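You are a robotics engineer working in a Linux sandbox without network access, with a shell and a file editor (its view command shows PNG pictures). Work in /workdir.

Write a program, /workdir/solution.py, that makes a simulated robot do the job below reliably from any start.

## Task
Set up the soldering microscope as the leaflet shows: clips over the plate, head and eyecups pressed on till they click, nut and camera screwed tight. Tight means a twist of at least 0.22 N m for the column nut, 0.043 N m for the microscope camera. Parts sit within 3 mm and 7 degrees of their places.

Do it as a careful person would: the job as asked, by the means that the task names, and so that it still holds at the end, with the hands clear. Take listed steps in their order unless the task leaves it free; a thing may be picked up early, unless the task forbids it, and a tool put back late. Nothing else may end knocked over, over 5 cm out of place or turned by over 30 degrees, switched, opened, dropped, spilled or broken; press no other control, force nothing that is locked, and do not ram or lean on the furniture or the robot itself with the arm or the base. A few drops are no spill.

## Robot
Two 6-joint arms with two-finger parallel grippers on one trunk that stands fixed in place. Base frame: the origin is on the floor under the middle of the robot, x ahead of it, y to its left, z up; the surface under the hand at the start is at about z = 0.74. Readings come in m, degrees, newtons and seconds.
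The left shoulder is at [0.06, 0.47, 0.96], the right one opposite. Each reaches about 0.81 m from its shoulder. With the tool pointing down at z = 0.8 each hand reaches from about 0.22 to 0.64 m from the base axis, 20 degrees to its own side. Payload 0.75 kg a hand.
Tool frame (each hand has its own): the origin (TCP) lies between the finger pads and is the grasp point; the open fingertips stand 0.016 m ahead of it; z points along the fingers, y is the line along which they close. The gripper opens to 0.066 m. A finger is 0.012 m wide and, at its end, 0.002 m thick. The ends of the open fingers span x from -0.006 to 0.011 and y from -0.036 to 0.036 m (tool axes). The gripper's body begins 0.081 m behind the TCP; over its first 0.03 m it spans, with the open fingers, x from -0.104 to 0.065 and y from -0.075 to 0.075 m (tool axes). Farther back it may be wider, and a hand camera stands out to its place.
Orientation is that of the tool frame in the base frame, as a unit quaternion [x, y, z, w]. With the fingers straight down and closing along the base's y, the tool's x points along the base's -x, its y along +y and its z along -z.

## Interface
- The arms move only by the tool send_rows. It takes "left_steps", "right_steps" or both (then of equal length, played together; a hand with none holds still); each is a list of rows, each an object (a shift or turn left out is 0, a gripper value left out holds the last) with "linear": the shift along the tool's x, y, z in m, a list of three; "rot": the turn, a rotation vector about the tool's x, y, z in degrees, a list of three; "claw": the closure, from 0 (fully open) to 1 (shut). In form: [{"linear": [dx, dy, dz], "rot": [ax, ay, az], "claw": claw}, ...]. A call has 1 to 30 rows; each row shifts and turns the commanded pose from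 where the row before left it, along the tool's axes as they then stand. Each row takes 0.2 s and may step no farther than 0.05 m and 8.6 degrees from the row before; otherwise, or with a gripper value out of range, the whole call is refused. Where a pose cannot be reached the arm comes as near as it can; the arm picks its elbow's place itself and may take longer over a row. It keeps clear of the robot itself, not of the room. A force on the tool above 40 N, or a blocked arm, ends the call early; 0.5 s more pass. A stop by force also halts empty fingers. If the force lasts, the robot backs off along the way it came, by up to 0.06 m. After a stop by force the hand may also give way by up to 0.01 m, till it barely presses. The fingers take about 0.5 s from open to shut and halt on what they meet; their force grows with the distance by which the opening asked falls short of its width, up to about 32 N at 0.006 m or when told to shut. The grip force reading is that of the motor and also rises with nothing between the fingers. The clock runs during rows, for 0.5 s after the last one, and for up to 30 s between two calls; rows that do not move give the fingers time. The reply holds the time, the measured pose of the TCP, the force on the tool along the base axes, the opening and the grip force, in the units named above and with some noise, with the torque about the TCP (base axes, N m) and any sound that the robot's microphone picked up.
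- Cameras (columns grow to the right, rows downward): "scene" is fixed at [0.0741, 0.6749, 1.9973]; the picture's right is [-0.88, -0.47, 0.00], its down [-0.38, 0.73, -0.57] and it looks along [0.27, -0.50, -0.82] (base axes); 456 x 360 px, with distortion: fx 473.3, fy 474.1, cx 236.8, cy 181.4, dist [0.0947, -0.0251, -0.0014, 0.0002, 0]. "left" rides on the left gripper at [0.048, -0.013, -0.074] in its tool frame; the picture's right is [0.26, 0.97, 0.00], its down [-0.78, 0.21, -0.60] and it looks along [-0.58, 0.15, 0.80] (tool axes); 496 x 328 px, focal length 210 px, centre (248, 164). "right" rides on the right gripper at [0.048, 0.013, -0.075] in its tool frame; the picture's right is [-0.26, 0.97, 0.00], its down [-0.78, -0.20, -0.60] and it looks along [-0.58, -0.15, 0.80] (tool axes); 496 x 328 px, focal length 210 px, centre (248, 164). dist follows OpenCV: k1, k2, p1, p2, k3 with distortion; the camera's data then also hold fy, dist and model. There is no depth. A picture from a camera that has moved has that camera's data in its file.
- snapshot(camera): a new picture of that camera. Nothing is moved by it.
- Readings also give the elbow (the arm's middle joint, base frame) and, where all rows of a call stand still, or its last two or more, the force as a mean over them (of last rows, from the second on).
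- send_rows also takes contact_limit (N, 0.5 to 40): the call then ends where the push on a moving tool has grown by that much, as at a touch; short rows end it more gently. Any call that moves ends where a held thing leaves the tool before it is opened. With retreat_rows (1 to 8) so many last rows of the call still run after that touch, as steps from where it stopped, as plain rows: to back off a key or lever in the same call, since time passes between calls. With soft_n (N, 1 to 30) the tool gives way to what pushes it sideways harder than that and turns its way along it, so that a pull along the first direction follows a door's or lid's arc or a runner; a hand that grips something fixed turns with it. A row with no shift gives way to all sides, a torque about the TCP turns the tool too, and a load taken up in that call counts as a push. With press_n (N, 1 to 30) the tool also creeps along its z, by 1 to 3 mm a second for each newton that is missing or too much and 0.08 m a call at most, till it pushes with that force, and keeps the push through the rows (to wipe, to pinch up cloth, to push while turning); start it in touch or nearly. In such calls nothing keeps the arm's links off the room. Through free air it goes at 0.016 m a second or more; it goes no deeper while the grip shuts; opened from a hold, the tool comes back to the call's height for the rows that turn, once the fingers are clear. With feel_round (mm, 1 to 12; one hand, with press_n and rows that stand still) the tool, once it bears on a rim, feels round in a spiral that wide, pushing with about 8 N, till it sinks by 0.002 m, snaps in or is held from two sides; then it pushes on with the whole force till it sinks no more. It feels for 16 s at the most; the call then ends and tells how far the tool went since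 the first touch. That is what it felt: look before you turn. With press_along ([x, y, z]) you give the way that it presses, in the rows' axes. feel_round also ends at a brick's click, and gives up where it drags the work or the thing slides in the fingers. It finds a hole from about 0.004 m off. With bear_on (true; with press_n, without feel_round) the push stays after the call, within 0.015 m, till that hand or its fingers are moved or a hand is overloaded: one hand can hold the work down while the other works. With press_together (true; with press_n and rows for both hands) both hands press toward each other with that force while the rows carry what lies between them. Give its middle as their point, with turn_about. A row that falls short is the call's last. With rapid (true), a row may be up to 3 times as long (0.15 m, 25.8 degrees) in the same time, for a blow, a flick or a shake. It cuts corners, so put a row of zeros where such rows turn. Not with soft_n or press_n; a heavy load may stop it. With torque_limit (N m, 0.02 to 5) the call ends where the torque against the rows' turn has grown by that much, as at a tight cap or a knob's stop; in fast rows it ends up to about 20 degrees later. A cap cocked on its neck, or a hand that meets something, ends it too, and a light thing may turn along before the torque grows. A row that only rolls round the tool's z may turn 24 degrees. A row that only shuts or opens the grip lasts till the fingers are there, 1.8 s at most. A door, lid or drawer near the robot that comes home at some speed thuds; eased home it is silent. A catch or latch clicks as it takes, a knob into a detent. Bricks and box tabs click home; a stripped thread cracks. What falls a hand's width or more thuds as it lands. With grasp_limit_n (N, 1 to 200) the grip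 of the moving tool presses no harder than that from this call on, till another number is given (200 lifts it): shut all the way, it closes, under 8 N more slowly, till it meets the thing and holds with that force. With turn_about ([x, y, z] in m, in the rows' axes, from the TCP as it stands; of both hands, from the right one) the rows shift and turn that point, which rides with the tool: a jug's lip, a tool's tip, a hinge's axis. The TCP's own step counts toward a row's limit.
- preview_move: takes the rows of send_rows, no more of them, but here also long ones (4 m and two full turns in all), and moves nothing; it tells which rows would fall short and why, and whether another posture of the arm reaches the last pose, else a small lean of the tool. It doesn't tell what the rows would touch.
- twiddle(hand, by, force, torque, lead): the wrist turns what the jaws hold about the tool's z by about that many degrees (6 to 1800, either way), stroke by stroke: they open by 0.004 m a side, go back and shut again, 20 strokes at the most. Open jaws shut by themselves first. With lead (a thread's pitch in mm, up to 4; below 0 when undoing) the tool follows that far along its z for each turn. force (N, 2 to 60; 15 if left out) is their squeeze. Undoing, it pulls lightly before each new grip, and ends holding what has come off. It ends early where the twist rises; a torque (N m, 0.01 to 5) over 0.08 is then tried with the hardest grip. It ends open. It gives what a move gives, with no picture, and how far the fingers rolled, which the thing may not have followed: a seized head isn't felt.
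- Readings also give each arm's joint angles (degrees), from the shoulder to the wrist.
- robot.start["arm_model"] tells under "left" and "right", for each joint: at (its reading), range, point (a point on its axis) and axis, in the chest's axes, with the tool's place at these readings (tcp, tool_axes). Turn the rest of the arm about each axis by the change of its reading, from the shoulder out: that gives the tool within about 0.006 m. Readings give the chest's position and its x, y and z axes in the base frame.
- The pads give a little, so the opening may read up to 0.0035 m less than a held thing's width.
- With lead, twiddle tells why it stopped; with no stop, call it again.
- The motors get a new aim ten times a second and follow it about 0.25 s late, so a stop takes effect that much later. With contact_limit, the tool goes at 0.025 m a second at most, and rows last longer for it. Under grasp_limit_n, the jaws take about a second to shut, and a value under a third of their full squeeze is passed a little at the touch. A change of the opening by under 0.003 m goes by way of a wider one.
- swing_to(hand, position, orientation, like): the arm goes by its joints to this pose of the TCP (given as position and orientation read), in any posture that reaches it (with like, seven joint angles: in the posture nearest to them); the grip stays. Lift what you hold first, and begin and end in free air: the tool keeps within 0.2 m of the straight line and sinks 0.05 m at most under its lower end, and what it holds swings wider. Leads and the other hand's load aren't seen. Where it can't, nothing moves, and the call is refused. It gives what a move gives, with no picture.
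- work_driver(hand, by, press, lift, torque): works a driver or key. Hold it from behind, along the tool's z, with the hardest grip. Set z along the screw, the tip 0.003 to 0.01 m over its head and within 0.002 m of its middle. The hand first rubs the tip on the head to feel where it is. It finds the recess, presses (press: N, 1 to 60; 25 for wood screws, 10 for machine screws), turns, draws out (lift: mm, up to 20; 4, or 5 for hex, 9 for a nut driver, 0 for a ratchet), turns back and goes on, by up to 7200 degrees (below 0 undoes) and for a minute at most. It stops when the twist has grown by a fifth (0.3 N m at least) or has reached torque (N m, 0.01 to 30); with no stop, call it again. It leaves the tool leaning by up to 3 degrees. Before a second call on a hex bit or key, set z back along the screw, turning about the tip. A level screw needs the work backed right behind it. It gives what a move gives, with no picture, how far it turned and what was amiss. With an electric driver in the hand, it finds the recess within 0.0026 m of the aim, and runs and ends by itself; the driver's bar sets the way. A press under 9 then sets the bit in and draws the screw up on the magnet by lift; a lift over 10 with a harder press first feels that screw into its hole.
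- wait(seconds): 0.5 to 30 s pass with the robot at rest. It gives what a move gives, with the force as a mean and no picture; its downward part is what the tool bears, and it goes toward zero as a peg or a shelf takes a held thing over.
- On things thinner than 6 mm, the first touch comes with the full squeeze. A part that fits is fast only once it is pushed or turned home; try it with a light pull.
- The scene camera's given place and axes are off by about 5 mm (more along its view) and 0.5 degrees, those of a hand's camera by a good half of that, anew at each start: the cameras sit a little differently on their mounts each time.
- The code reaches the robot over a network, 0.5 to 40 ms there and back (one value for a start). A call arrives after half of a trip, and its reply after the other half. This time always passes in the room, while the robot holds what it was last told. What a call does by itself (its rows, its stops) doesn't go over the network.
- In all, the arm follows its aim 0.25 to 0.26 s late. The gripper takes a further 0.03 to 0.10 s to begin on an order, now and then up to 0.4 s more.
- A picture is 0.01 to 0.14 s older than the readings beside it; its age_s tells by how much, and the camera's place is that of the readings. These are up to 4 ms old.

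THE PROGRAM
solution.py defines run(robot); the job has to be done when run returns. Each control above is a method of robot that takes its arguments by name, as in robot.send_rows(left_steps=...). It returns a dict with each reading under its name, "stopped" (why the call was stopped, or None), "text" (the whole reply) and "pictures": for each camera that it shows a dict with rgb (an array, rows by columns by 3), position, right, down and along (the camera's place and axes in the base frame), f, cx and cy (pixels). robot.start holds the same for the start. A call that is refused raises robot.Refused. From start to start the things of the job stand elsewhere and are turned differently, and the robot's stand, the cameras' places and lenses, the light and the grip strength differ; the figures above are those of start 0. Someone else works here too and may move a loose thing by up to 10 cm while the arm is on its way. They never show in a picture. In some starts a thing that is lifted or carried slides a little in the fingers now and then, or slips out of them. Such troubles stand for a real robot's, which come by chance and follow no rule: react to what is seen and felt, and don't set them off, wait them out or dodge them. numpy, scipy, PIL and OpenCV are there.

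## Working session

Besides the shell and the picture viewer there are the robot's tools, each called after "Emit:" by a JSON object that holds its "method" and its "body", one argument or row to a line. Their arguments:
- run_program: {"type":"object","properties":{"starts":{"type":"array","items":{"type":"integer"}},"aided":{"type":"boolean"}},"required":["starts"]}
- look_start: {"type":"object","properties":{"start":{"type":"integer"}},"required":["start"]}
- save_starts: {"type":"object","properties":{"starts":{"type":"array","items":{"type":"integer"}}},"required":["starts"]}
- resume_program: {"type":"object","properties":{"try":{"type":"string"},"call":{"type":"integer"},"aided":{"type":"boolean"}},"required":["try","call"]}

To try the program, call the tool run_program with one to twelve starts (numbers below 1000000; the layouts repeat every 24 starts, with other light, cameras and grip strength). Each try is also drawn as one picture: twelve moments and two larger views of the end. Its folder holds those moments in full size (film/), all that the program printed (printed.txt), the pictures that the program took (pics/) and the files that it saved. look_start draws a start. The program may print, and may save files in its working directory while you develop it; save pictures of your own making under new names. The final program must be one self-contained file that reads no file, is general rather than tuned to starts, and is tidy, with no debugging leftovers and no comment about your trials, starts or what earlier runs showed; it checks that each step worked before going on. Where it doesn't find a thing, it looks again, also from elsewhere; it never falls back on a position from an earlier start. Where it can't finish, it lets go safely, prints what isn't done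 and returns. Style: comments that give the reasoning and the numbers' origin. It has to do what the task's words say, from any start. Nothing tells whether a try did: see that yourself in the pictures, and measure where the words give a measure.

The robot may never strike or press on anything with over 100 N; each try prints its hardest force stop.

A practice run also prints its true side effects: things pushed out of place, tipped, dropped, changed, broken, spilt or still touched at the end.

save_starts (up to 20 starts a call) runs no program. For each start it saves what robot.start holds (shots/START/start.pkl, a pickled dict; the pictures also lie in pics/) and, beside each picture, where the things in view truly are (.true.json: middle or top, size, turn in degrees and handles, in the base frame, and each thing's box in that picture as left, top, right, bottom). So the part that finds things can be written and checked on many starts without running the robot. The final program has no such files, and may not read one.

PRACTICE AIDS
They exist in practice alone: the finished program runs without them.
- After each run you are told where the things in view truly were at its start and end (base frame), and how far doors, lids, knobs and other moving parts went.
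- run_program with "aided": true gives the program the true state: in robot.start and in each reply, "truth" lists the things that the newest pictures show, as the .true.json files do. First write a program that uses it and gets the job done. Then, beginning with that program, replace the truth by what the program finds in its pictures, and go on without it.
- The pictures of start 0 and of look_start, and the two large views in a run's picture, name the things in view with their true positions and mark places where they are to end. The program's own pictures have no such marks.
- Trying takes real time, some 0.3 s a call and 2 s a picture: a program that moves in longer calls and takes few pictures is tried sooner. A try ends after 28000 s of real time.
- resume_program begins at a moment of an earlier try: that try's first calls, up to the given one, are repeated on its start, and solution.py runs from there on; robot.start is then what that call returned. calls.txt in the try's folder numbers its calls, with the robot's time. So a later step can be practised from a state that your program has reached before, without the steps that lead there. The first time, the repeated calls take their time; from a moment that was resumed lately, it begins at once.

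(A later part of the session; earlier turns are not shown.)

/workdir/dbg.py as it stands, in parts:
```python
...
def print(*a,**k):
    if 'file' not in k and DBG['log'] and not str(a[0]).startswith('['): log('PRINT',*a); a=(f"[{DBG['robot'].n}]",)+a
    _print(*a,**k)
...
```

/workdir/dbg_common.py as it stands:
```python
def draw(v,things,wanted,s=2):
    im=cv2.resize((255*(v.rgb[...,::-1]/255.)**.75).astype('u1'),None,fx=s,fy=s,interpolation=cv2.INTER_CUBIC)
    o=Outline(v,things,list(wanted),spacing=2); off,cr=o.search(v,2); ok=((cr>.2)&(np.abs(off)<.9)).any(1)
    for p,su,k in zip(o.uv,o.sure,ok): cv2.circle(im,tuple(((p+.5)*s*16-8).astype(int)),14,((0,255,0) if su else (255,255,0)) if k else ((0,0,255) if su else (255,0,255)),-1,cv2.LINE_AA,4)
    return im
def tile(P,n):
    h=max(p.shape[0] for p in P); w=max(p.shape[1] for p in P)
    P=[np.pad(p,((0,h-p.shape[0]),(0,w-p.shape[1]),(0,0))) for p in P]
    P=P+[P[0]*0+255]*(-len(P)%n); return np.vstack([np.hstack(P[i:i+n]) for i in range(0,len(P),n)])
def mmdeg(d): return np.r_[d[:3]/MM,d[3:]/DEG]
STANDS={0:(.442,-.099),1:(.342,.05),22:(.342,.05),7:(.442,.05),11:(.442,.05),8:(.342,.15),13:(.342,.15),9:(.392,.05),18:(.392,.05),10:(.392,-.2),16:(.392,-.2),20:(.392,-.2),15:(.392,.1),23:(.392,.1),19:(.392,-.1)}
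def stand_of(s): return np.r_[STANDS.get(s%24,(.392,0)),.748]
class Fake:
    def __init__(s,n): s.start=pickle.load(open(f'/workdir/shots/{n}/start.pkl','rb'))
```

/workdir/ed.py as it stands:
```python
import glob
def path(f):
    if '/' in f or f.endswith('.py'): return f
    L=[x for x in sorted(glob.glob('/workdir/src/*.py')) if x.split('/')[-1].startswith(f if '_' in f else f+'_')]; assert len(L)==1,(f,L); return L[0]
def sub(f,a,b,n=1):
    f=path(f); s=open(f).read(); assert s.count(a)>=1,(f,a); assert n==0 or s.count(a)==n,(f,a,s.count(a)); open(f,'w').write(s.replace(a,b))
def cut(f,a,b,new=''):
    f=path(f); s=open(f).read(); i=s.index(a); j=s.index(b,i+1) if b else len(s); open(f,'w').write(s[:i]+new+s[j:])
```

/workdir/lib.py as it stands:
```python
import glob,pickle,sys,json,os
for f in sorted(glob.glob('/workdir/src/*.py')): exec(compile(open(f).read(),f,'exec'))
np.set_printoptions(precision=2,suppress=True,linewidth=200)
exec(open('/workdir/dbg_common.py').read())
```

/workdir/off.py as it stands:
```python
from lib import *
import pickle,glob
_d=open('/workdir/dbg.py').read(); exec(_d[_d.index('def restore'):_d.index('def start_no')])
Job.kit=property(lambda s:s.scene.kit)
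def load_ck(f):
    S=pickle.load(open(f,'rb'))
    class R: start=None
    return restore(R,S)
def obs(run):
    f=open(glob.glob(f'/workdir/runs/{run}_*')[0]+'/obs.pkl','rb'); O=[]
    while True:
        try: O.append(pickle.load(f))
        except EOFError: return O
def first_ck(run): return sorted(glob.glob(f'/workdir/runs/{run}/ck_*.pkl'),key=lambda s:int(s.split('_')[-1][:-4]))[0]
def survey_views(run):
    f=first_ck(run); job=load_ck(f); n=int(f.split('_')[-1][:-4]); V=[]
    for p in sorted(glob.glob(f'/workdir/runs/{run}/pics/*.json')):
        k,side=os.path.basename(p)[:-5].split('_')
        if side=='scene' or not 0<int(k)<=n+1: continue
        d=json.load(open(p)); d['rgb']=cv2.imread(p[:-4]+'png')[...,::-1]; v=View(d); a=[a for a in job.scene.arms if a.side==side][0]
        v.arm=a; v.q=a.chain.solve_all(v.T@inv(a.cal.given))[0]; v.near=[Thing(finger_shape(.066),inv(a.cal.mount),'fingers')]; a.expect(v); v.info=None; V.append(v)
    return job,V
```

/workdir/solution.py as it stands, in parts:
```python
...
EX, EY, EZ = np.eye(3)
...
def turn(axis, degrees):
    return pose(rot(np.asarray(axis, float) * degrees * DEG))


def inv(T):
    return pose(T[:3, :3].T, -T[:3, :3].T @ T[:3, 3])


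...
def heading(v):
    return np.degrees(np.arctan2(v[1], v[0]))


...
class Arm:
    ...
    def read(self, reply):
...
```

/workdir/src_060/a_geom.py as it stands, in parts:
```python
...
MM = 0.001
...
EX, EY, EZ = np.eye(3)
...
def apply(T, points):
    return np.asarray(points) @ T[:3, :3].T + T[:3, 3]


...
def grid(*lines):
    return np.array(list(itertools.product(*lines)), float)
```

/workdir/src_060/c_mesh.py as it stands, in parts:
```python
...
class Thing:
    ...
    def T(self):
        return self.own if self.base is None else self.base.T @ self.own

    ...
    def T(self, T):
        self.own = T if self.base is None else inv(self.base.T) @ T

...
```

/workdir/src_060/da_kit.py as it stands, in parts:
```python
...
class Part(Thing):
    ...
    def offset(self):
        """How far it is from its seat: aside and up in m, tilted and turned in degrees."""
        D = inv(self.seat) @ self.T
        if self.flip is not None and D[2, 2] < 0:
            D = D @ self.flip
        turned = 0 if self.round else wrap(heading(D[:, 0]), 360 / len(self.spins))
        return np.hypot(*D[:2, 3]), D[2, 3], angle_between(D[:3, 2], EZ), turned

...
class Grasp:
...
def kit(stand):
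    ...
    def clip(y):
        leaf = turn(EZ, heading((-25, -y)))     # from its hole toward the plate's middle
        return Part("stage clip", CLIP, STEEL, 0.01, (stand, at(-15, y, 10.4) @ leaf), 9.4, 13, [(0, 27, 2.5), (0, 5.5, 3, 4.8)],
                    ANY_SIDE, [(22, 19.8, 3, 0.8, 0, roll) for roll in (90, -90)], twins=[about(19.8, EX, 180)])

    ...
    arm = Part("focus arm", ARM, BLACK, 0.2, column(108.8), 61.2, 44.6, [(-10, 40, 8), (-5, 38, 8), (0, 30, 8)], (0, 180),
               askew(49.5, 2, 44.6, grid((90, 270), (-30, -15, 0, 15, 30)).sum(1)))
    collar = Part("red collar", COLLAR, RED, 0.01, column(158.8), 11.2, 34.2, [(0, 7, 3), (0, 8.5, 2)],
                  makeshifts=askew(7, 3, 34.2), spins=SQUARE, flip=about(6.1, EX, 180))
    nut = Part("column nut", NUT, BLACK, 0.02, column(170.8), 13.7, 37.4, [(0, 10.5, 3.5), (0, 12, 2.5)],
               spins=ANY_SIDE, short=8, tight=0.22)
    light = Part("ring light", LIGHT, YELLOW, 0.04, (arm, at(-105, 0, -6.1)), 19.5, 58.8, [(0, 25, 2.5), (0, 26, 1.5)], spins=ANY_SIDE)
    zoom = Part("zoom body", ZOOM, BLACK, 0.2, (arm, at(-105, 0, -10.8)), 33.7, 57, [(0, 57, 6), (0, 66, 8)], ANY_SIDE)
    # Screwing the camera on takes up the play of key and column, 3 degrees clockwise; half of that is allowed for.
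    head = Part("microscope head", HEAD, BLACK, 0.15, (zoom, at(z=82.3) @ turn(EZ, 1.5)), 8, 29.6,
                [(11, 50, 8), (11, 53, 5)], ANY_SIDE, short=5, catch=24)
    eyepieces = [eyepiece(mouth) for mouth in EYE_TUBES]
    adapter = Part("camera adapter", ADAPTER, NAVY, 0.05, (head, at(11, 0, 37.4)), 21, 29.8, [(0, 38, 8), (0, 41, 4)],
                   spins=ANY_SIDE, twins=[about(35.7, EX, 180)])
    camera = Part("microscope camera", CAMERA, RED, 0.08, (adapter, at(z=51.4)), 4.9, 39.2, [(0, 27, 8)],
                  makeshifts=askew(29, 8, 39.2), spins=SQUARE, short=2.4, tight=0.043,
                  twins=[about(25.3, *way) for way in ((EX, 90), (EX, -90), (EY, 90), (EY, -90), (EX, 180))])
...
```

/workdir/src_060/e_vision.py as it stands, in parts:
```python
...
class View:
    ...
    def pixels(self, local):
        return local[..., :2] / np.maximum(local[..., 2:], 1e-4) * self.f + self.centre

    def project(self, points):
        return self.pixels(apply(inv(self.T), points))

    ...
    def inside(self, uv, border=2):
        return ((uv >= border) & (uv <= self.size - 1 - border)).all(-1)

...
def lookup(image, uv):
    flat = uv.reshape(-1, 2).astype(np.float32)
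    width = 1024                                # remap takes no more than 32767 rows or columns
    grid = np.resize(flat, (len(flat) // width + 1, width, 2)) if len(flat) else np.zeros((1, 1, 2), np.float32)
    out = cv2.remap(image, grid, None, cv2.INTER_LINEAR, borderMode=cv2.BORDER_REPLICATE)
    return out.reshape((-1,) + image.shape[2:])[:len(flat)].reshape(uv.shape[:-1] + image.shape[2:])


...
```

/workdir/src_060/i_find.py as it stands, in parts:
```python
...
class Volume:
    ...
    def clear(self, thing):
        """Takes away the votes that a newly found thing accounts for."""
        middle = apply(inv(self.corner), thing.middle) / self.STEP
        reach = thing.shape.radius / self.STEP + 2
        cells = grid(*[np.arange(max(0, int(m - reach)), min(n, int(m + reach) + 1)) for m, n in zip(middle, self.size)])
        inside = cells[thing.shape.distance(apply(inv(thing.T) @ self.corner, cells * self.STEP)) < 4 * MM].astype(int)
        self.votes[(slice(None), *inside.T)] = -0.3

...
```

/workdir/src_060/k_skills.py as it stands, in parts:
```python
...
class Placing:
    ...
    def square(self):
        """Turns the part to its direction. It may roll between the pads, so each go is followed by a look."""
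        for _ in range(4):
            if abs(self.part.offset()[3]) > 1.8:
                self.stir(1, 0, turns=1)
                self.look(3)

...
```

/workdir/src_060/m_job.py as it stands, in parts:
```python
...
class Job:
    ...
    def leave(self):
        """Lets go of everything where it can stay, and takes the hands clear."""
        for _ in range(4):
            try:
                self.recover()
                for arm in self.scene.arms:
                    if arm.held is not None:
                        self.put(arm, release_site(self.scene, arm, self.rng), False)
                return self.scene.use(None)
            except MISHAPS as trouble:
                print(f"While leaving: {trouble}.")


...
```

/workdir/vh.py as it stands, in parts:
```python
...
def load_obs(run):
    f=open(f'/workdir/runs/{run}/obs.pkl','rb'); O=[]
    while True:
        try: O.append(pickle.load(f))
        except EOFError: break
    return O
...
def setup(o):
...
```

View /workdir/runs/060_start131/film.png

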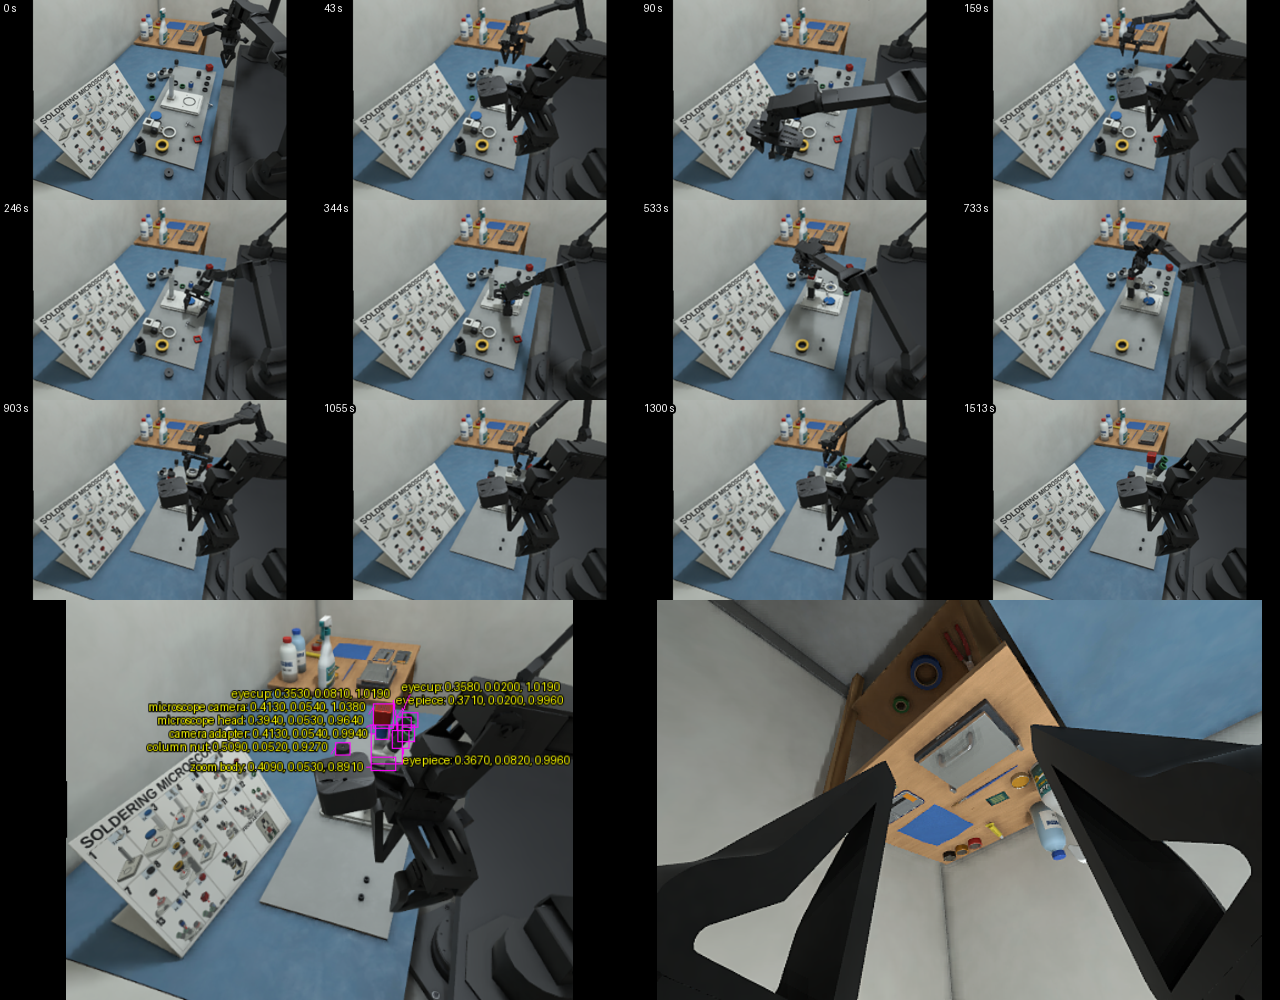

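```bash
cd /workdir && cat > t73.py <<'E'
import sys
A=sys.argv[1:]; sys.argv=sys.argv[:1]
src=open('vh.py').read(); __name__='x'; exec(src)
for run in sorted(sum([glob.glob('runs/'+a+'*') for a in A],[])):
    run=run[5:]; O=load_obs(run); out=[]
    def Y(o):
        y={x['name']:x['yaw']+90 for x in o['truth']}; B=inv(o['board'])
        return ' '.join(f"{y.get(n,np.nan):2.0f}" for n in('microscope stand','focus arm','zoom body','microscope head'))+f" (me arm {heading((B@o['parts'][4][0])[:,0]):4.1f} head {heading((B@o['parts'][9][0])[:,0]):4.1f})"
    H=[k for k,o in enumerate(O) if o['held']==9]
    if not H: continue
    C=[k for k,o in enumerate(O) if o['held']==15]
    print(run,'last held',Y(O[H[-1]]),'| released',Y(O[min(H[-1]+1,len(O)-1)]),'| cam',C and Y(O[C[-1]])[:11],'| end',Y(O[-1])[:11])
E
python t73.py 054 057 059; grep -c "turn(EZ, 1.5)" runs/054_start24/solution.py runs/057_start39/solution.py runs/059_start50/solution.py
```

```text
054_start24 last held nan -1  0 -1 (me arm -0.5 head -0.6) | released nan -1  0 -1 (me arm -0.4 head -0.8) | cam nan -1  0 - | end nan  0  0 -
054_start27 last held nan -1 -1  1 (me arm -0.5 head  0.5) | released nan -1 -1  1 (me arm -0.5 head  0.7) | cam  0 -1  1  2 | end  0 -1 nan -
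054_start29 last held  0  0 -2 -5 (me arm -0.3 head -4.9) | released  0  0 -2 -5 (me arm -0.3 head -5.0) | cam  0  0  0 -3 | end  0  0 -2 -6
054_start37 last held  0 -1  1  1 (me arm -0.5 head  0.4) | released  0 -1  1  1 (me arm -0.7 head  0.5) | cam nan -1  0   | end nan -1 -3 -
054_start42 last held nan  0  0 -1 (me arm -0.1 head -0.6) | released nan  0  0 -1 (me arm -0.2 head -0.6) | cam nan  0  1   | end nan -1 -2 -
054_start43 last held nan  0  0  1 (me arm -0.3 head  0.9) | released nan  0  0  1 (me arm -0.4 head  0.8) | cam nan  0  0   | end nan  0 -2 -
054_start46 last held  0  0  0  2 (me arm -0.0 head  1.9) | released  0  0  0  2 (me arm  0.0 head  2.0) | cam [] | end nan  0 -1  
054_start47 last held  0 -1  1 -1 (me arm  0.3 head -0.6) | released  0 -1  1 -1 (me arm  0.3 head -0.4) | cam nan -1  1 - | end nan -1 -4 -
057_start28 last held nan -1 -1 -1 (me arm -0.7 head -0.3) | released nan -1 -1 -1 (me arm -0.7 head -0.5) | cam nan -1  1   | end  0 -1 -2 -3
057_start31 last held nan  0  1  2 (me arm  0.3 head  2.6) | released nan  0  1  2 (me arm  0.4 head  2.5) | cam nan  0  1   | end  0 -1 -1  0
057_start33 last held nan -1  1  0 (me arm  0.5 head  1.7) | released nan -1  1  0 (me arm  0.4 head  0.7) | cam -1 -1  2  2 | end -1 -1 -1 -2
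057_start34 last held nan  0  1  1 (me arm -0.3 head  0.9) | released nan  0  1  1 (me arm -0.4 head  0.7) | cam nan  0  1   | end nan -1 -3 -
057_start39 last held nan -1 -2  1 (me arm -1.0 head  0.2) | released nan -1 -2  1 (me arm -0.9 head  1.1) | cam nan -1 -2   | end nan -1 -4 -
057_start40 last held nan  0 -1  0 (me arm -0.7 head  0.3) | released nan  0 -1  0 (me arm -0.7 head  0.3) | cam nan  0  0   | end nan  0 -2 -
057_start41 last held  0 -1 -3 -1 (me arm -0.7 head -1.1) | released  0 -1 -3 -1 (me arm -0.7 head -0.9) | cam  0 -1 -3 -2 | end  0 -1 -3 -2
057_start45 last held  0  0 -1  2 (me arm -0.1 head  2.3) | released  0  0 -1  2 (me arm -0.1 head  2.3) | cam nan  0  0   | end nan -1 -2  
057_start70 last held nan  0  0  2 (me arm  0.1 head  1.7) | released nan  0  1  2 (me arm  0.2 head  2.2) | cam nan  0  0   | end nan -1 -4 -
059_start50 last held nan -2 -2 -1 (me arm -2.4 head -0.8) | released nan -2 -2 -1 (me arm -2.4 head -0.9) | cam nan -2 -1   | end nan -2 -4 -
059_start52 last held  0 -1 -2 -2 (me arm -0.8 head -0.5) | released  0 -1 -2 -2 (me arm -0.5 head -1.6) | cam nan  0  1   | end nan  0 -1  
059_start55 last held  0  0  0  0 (me arm  0.0 head  0.6) | released  0  0  0  0 (me arm  0.1 head  0.5) | cam nan  0 -1 - | end nan -1 -3 -
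059_start56 last held  0  0 -1  2 (me arm -0.0 head  2.4) | released  0  0 -1  2 (me arm -0.0 head  2.4) | cam  0  0  1  4 | end  0 -1 -4  0
059_start58 last held nan  0  1  1 (me arm -0.2 head  1.1) | released nan  0  1  1 (me arm -0.2 head  0.8) | cam nan  0  1   | end nan -1 -2 -
059_start59 last held nan  0  1  0 (me arm  0.1 head  0.7) | released nan  0  1  0 (me arm  0.1 head  0.5) | cam nan  0  2   | end nan  0 -2 -
059_start60 last held nan -1 -2 -1 (me arm -0.7 head -0.6) | released nan -1 -2 -1 (me arm -0.8 head -0.9) | cam nan -1 -2 - | end nan -1 -4 -
059_start61 last held nan -6 -6 -4 (me arm -5.7 head -4.4) | released nan -6 -6 -4 (me arm -5.8 head -4.3) | cam -5 -6 -5 -3 | end -5 -6 -8 -6
059_start62 last held  0  0 -2  1 (me arm -0.5 head  0.9) | released  0  0 -2  1 (me arm -0.5 head  0.7) | cam  0  0 -1  2 | end  0  0 -2  0
059_start63 last held  0  0 -1  1 (me arm  0.7 head  0.6) | released  0  0 -1  1 (me arm  0.7 head  1.0) | cam nan  0 -1   | end nan  0 -3 -
059_start64 last held nan -1 -1 -1 (me arm -1.6 head -0.8) | released nan -1 -1 -1 (me arm -1.9 head -0.9) | cam nan -1 -2 - | end nan -1 -3 -
059_start65 last held  0 -1  1  2 (me arm  0.1 head  1.8) | released  0 -1  1  2 (me arm -0.1 head  1.9) | cam nan -1 -1   | end nan -1 -2 -
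runs/054_start24/solution.py:1
runs/057_start39/solution.py:1
runs/059_start50/solution.py:1
```

```bash
cd /workdir && cat > e.py <<'E'
from ed import *
sub('da_kit','''3 degrees clockwise; half of that is allowed for.''','''3 degrees clockwise; a third of that is allowed for.''')
sub('da_kit','turn(EZ, 1.5)','turn(EZ, 1)')
sub('k_sk','abs(self.part.offset()[3]) > 1.8','abs(self.part.offset()[3]) > 1.3')
sub('m_job','''        """Lets go of everything where it can stay, and takes the hands clear."""
''','''        """Lets go of everything where it can stay, and takes the hands clear, far out to the sides."""
        for arm in self.scene.arms:
            arm.parking[0] *= 3
''')
E
python e.py; cat > t74.py <<'E'
from off import *
P=[]
for run in sorted(sum([glob.glob('runs/'+a+'*') for a in sys.argv[1:]],[])):
    run=run[5:]; job,V=survey_views(run); sc=job.scene
    g=grid([0],np.linspace(210,-210,420),np.linspace(297,0,297)); X=apply(sc.leaflet.T@turn(EY,30),g*MM)
    acc=np.zeros((len(X),3)); W=np.zeros(len(X))
    for v in V:
        L=apply(inv(v.T),X); uv=v.pixels(L); u,w=(L[:,k]/L[:,2] for k in(0,1)); ok=v.inside(uv)&(L[:,2]>.05)&((w<-.28)|(abs(u)<.24))
        wt=ok/np.maximum(L[:,2],.05); c=lookup(v.rgb,uv); b=wt>W; acc[b]=c[b]; W[b]=wt[b]
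    P.append((np.mean(W),run,acc.reshape(420,297,3).transpose(1,0,2)[...,::-1].astype('u1')))
P.sort(key=lambda p:-p[0]); print([p[1] for p in P[:12]])
cv2.imwrite('v/a.jpg',tile([p[2] for p in P[:12]],4))
E
python t74.py 054 057 059
```

```text
['059_start62', '054_start29', '054_start37', '059_start64', '057_start40', '059_start60', '059_start61', '057_start70', '059_start63', '059_start55', '057_start44', '054_start47']
```

View /workdir/v/a.jpg

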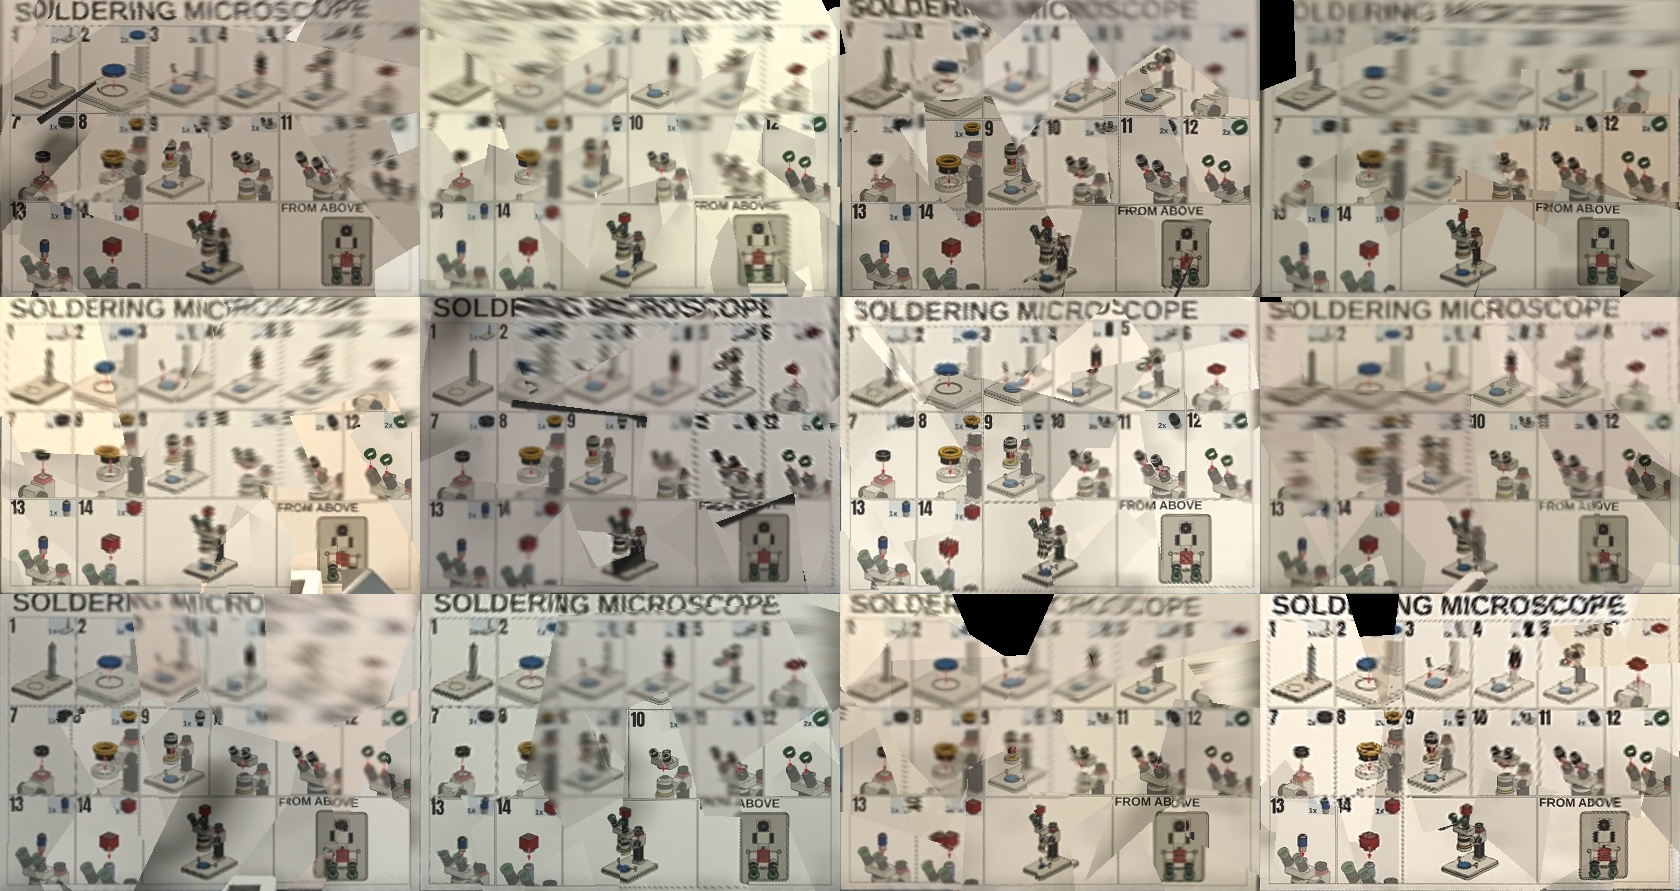

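```bash
cd /workdir && cat > t75.py <<'E'
import sys
A=sys.argv[1:]; sys.argv=sys.argv[:1]
src=open('vh.py').read(); __name__='x'; exec(src)
P=[]; Q=[]
for run in sorted(sum([glob.glob('runs/'+a+'*') for a in A],[])):
    run=run[5:]; job2,V=survey_views(run); L0=job2.scene.leaflet.T
    g=grid([0],np.linspace(70,-210,840),np.linspace(100,0,300)); X=apply(L0@turn(EY,30),g*MM); c=apply(L0@turn(EY,30),np.array([[0,-135,20],[0,-135,70]])*MM)
    O=load_obs(run); best=None
    for v in V+[setup(o)[0] for o in O]:
        L=apply(inv(v.T),c); u,w=(L[:,k]/L[:,2] for k in(0,1))
        if (v.inside(v.pixels(L))&(L[:,2]>.05)&((w<-.28)|(abs(u)<.24))).all() and len(v.near)==1:
            s=np.linalg.norm(np.diff(v.pixels(L),axis=0))
            if best is None or s>best[0]: best=(s,v)
    if best: v=best[1]; P.append((best[0],lookup(v.rgb,v.project(X)).reshape(840,300,3).transpose(1,0,2)[...,::-1].astype('u1')))
    o=[o for o in O if o['loose']==[15]][:1]
    if o and len(Q)<10:
        v,h=setup(o[0]); x,y=(v.project(K[15].middle)-45).astype(int).clip(0); Q.append(cv2.resize(v.rgb[y:y+90,x:x+90,::-1],(336,336),interpolation=cv2.INTER_CUBIC))
P.sort(key=lambda p:-p[0])
cv2.imwrite('v/a.jpg',np.vstack([tile([p[1] for p in P[:4]],2),tile(Q,5)]))
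E
python t75.py 057 059
```

```text
(no output)
```

View /workdir/v/a.jpg

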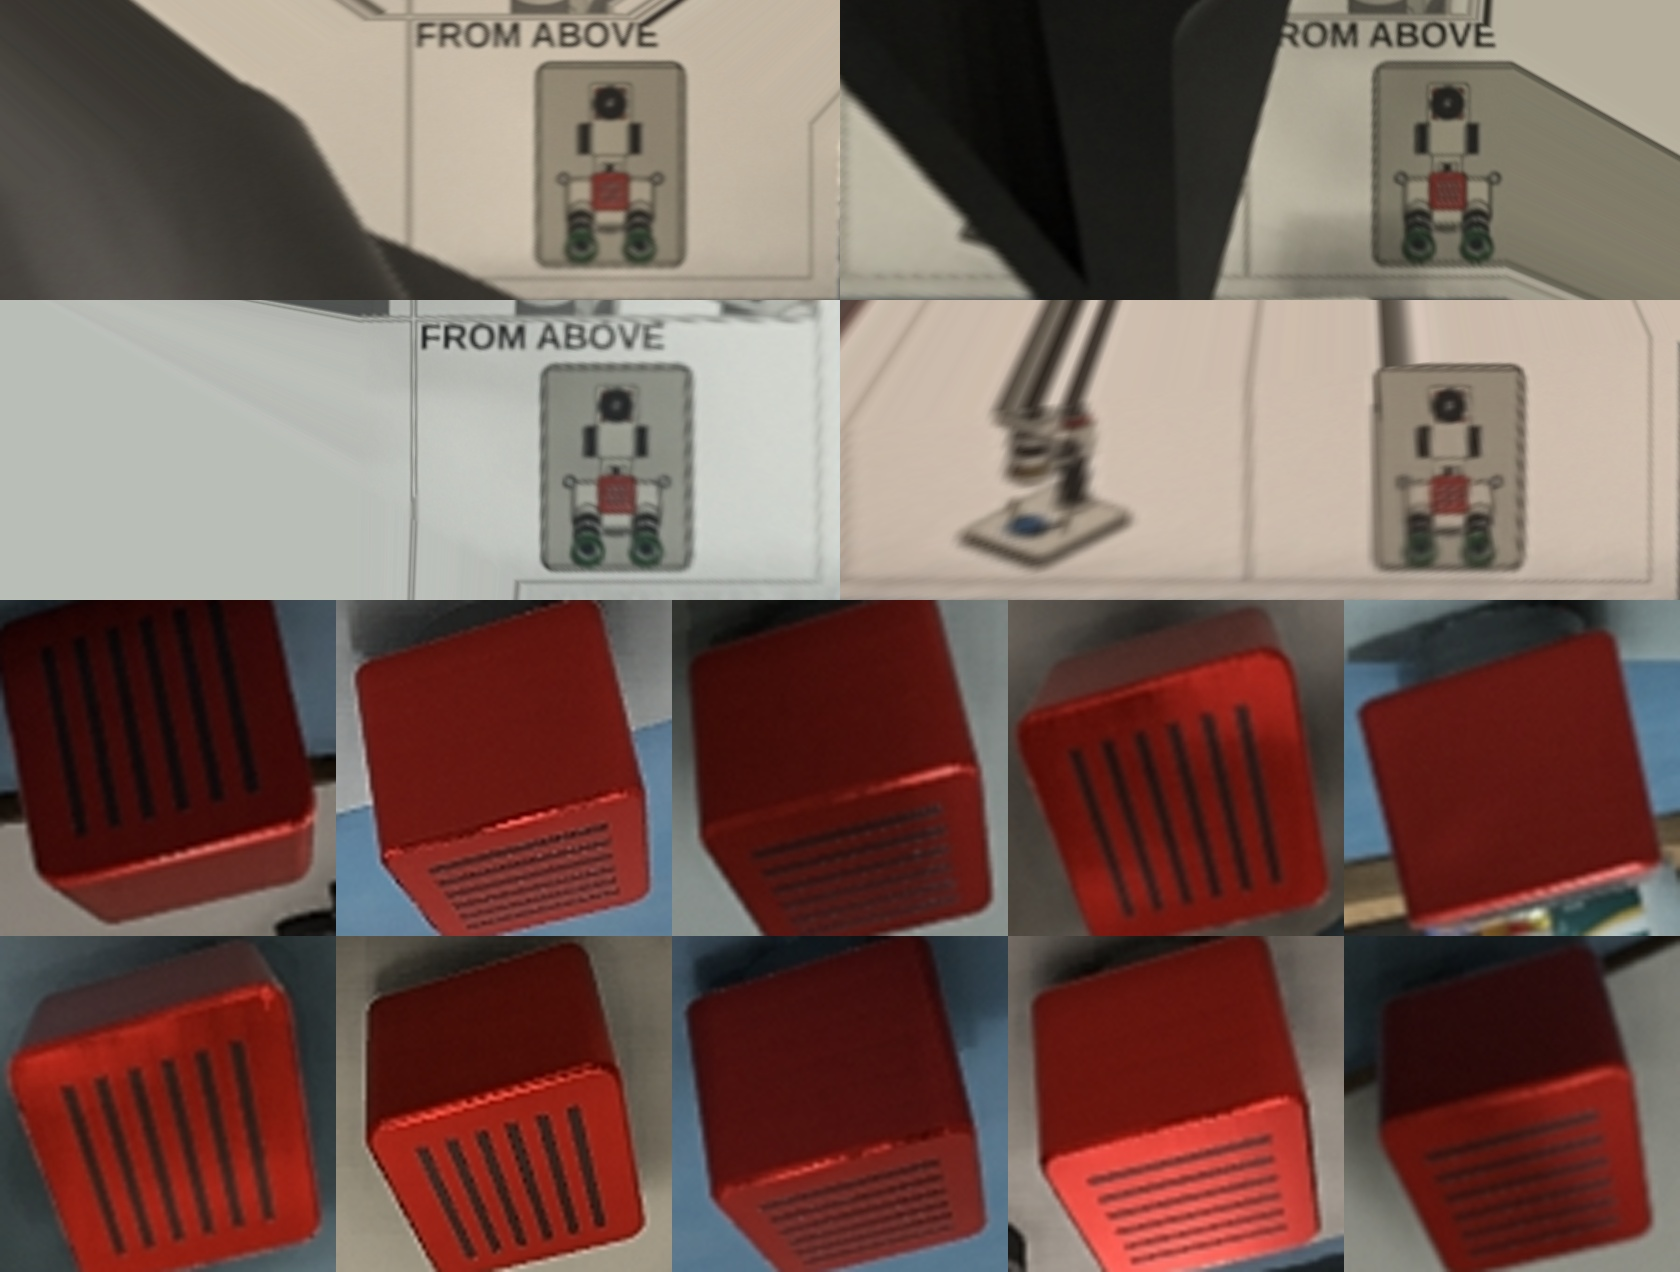

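```bash
cd /workdir; ls src; wc -l src/*; cat src/l_sc*
```

```text
a_geom.py
b_kin.py
c_mesh.py
d_shapes.py
da_kit.py
e_vision.py
f_scene.py
g_arm.py
h_survey.py
i_find.py
j_plan.py
k_skills.py
l_screw.py
m_job.py
   122 src/a_geom.py
    89 src/b_kin.py
   166 src/c_mesh.py
    90 src/d_shapes.py
   136 src/da_kit.py
   282 src/e_vision.py
    72 src/f_scene.py
   403 src/g_arm.py
   192 src/h_survey.py
   304 src/i_find.py
   238 src/j_plan.py
   462 src/k_skills.py
   122 src/l_screw.py
   209 src/m_job.py
  2887 total


# ---------------------------------------------------------------- screwing

SPIN_LEVER = 9 * MM             # the adapter spins in its port at a twist of about this times the push on it


class Screwing:
    """An arm's longest clockwise sweep about a part's axis. The arms seldom reach the top of the
    microscope with an upright hand, so the hand leans and goes round on a cone."""

    def __init__(self, arm, part):
        self.arm, self.part, self.merit = arm, part, 0
        self.angle, self.running, self.proofs = None, [], 0     # where the hand is, the twists of running down, signs of tightness
        self.opening = min(2 * part.radius + 12 * MM, arm.WIDEST)
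        angles, outward = np.arange(360, -360, -5), pose(None, 4 * MM * unit(part.T[:3, 3] - arm.chain.shoulder))
        for grasp in part.grasps:
            if abs(grasp.lean) > 50 or grasp.rank:
                continue
            tools = self.frame @ turns(EZ, angles[:72]) @ grasp.T
            q = arm.angles(np.array([outward @ tools, tools @ at(z=-45), shift(z=-part.offset()[1]) @ tools]))
            good = arm.room(q).min(0) > 6
            good[good] = arm.gaps(q[2, good], self.opening, skip=[part, part.parent]) > 4 * MM
            good, q = np.tile(good, 2), np.tile(q[2], (2, 1))
            first = 0
            for k in range(1, len(angles)):
                if not (good[k - 1] and good[k]) or np.abs(q[k] - q[k - 1]).max() > 20 * DEG:
                    first = k
                # A square is turned by whole quarters, with 10 degrees to spare.
                length = min(angles[first] - angles[k], 200)
                length = length * (length >= 40) if part.round else max(length - 10, 0) // 90 * 90
                if length / (1 + abs(grasp.lean) / 25) > self.merit:
                    self.merit, self.grasp = length / (1 + abs(grasp.lean) / 25), grasp
                    self.first, self.last = angles[k] + length + 10 * (not part.round), angles[k] + 5 * (not part.round)

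    @property
    def frame(self):
        return pose(self.part.seat[:3, :3], self.part.T[:3, 3])

    @property
    def start(self):
        """Where the fingers take hold; on a square that is at two flats."""
        return self.first - (0 if self.part.round else (self.first - self.part.offset()[3]) % 90)

    def tool(self, angle):
        return self.frame @ turn(EZ, angle) @ self.grasp.T

    def sweep(self, end, push=None):
        """Goes round to an angle, with open fingers, or with shut ones and a push downward."""
        arm, angles = self.arm, np.linspace(self.angle, end, int(abs(end - self.angle) / 8) + 2)[1:]
        path = arm.angles(np.array([shift(z=0 if push is None else -MM) @ self.tool(angle) for angle in angles]))
        if np.isnan(path).any():
            raise NoWay(f"the {arm.side} arm does not reach round the {self.part.name}")
        arm.play(path, -(push or 0) * arm.chain.jacobian(path)[:, 2], free=push is None)
        self.angle = end

    def drive(self, degrees, push):
        """Turns the gripped part clockwise, no farther than the sweep goes. Returns the twist on it in N m."""
        arm, part, end = self.arm, self.part, max(self.angle - degrees, self.last)
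        if arm.opening < part.width - 6 * MM:
            raise Trouble(f"the fingers lost the {part.name}")
        part.T = part.T @ turn(EZ, end - self.angle)
        self.sweep(end, push)
        lever = arm.tool()[:3, 3] - part.T[:3, 3]
        return arm.reply[arm.side + "_moment"][2] + np.cross(lever, arm.reply[arm.side + "_wrist_force"])[2]

    def wrench(self):
        """A stroke on the nut. Once down, its twist grows by 0.02 N m a degree, and at about twice the twist asked for
        the loose stand turns along; so the steps get short near the end, and shorter when the twist has begun to rise.
        The joints' friction, read while running down, is taken off."""
        part, rise = self.part, 0
        self.arm.grip(0, newtons=20)
        while self.angle > self.last and self.proofs < 3:
            far = part.offset()[1] > 2 * MM and not self.proofs
            twist_read = self.drive(4 if rise > 0.1 else 30 if far else 10, 0)
            rise = twist_read - np.median(self.running + [0.08] * 3)
            self.running += [twist_read] * int(rise < 0.1)
            self.proofs += int(rise > 1.25 * part.tight) + 2 * int(rise > 1.8 * part.tight)

    def clutch(self):
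        """A stroke on the camera. Once it is home, the adapter spins along under it. A push, built up over the first
        strokes, makes that take three times the twist asked for; it shows as a rise over the twist of running down."""
        part, twists = self.part, []
        push = min(4 + len(self.running), 3 * part.tight / SPIN_LEVER)
        self.arm.grip(0, newtons=1.5 * push)
        while self.angle > self.last:
            twists.append(self.drive(32, push))
        self.running.append(np.mean(twists))
        refused = len(self.running) > 10 and self.running[-1] > min(self.running) + 1.5 * part.tight
        self.proofs = self.proofs + 2 if refused else 0

    def work(self):
        """Turns the part, stroke by stroke, until it is down and has proved tight."""
        arm, part = self.arm, self.part
        arm.grasp = self.grasp
        close_in(arm, part, lambda: self.tool(self.start), self.opening)
        self.angle = self.start
        # The nut has seven turns to go and the camera three; a few more are granted.
        for count in range(int((11 if part.round else 7) * 360 / (self.first - self.last))):
            self.wrench() if part.round else self.clutch()
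            arm.grip(self.opening)
            if part.round or count % 2 == 0 or self.proofs:
                locate(arm, part)
            if self.proofs >= 3:
                break
            self.sweep(self.start)
            for allowed in (2 * MM, 3.5 * MM, 3.5 * MM):
                if np.linalg.norm(arm.tool()[:3, 3] - self.tool(self.start)[:3, 3]) > allowed:
                    arm.line(self.tool(self.start), 3 * MM)
        withdraw(arm)
        if self.proofs < 3 or part.offset()[1] > 2.5 * MM:
            raise Trouble(f"the {part.name} does not come tight")


def screw_home(scene, part):
    screwing = max((Screwing(arm, part) for arm in scene.arms), key=lambda one: one.merit)
    if not screwing.merit:
        raise NoWay(f"no hand can turn the {part.name}")
    scene.use(screwing.arm)
    screwing.work()
    part.settle()
    part.done = True
```

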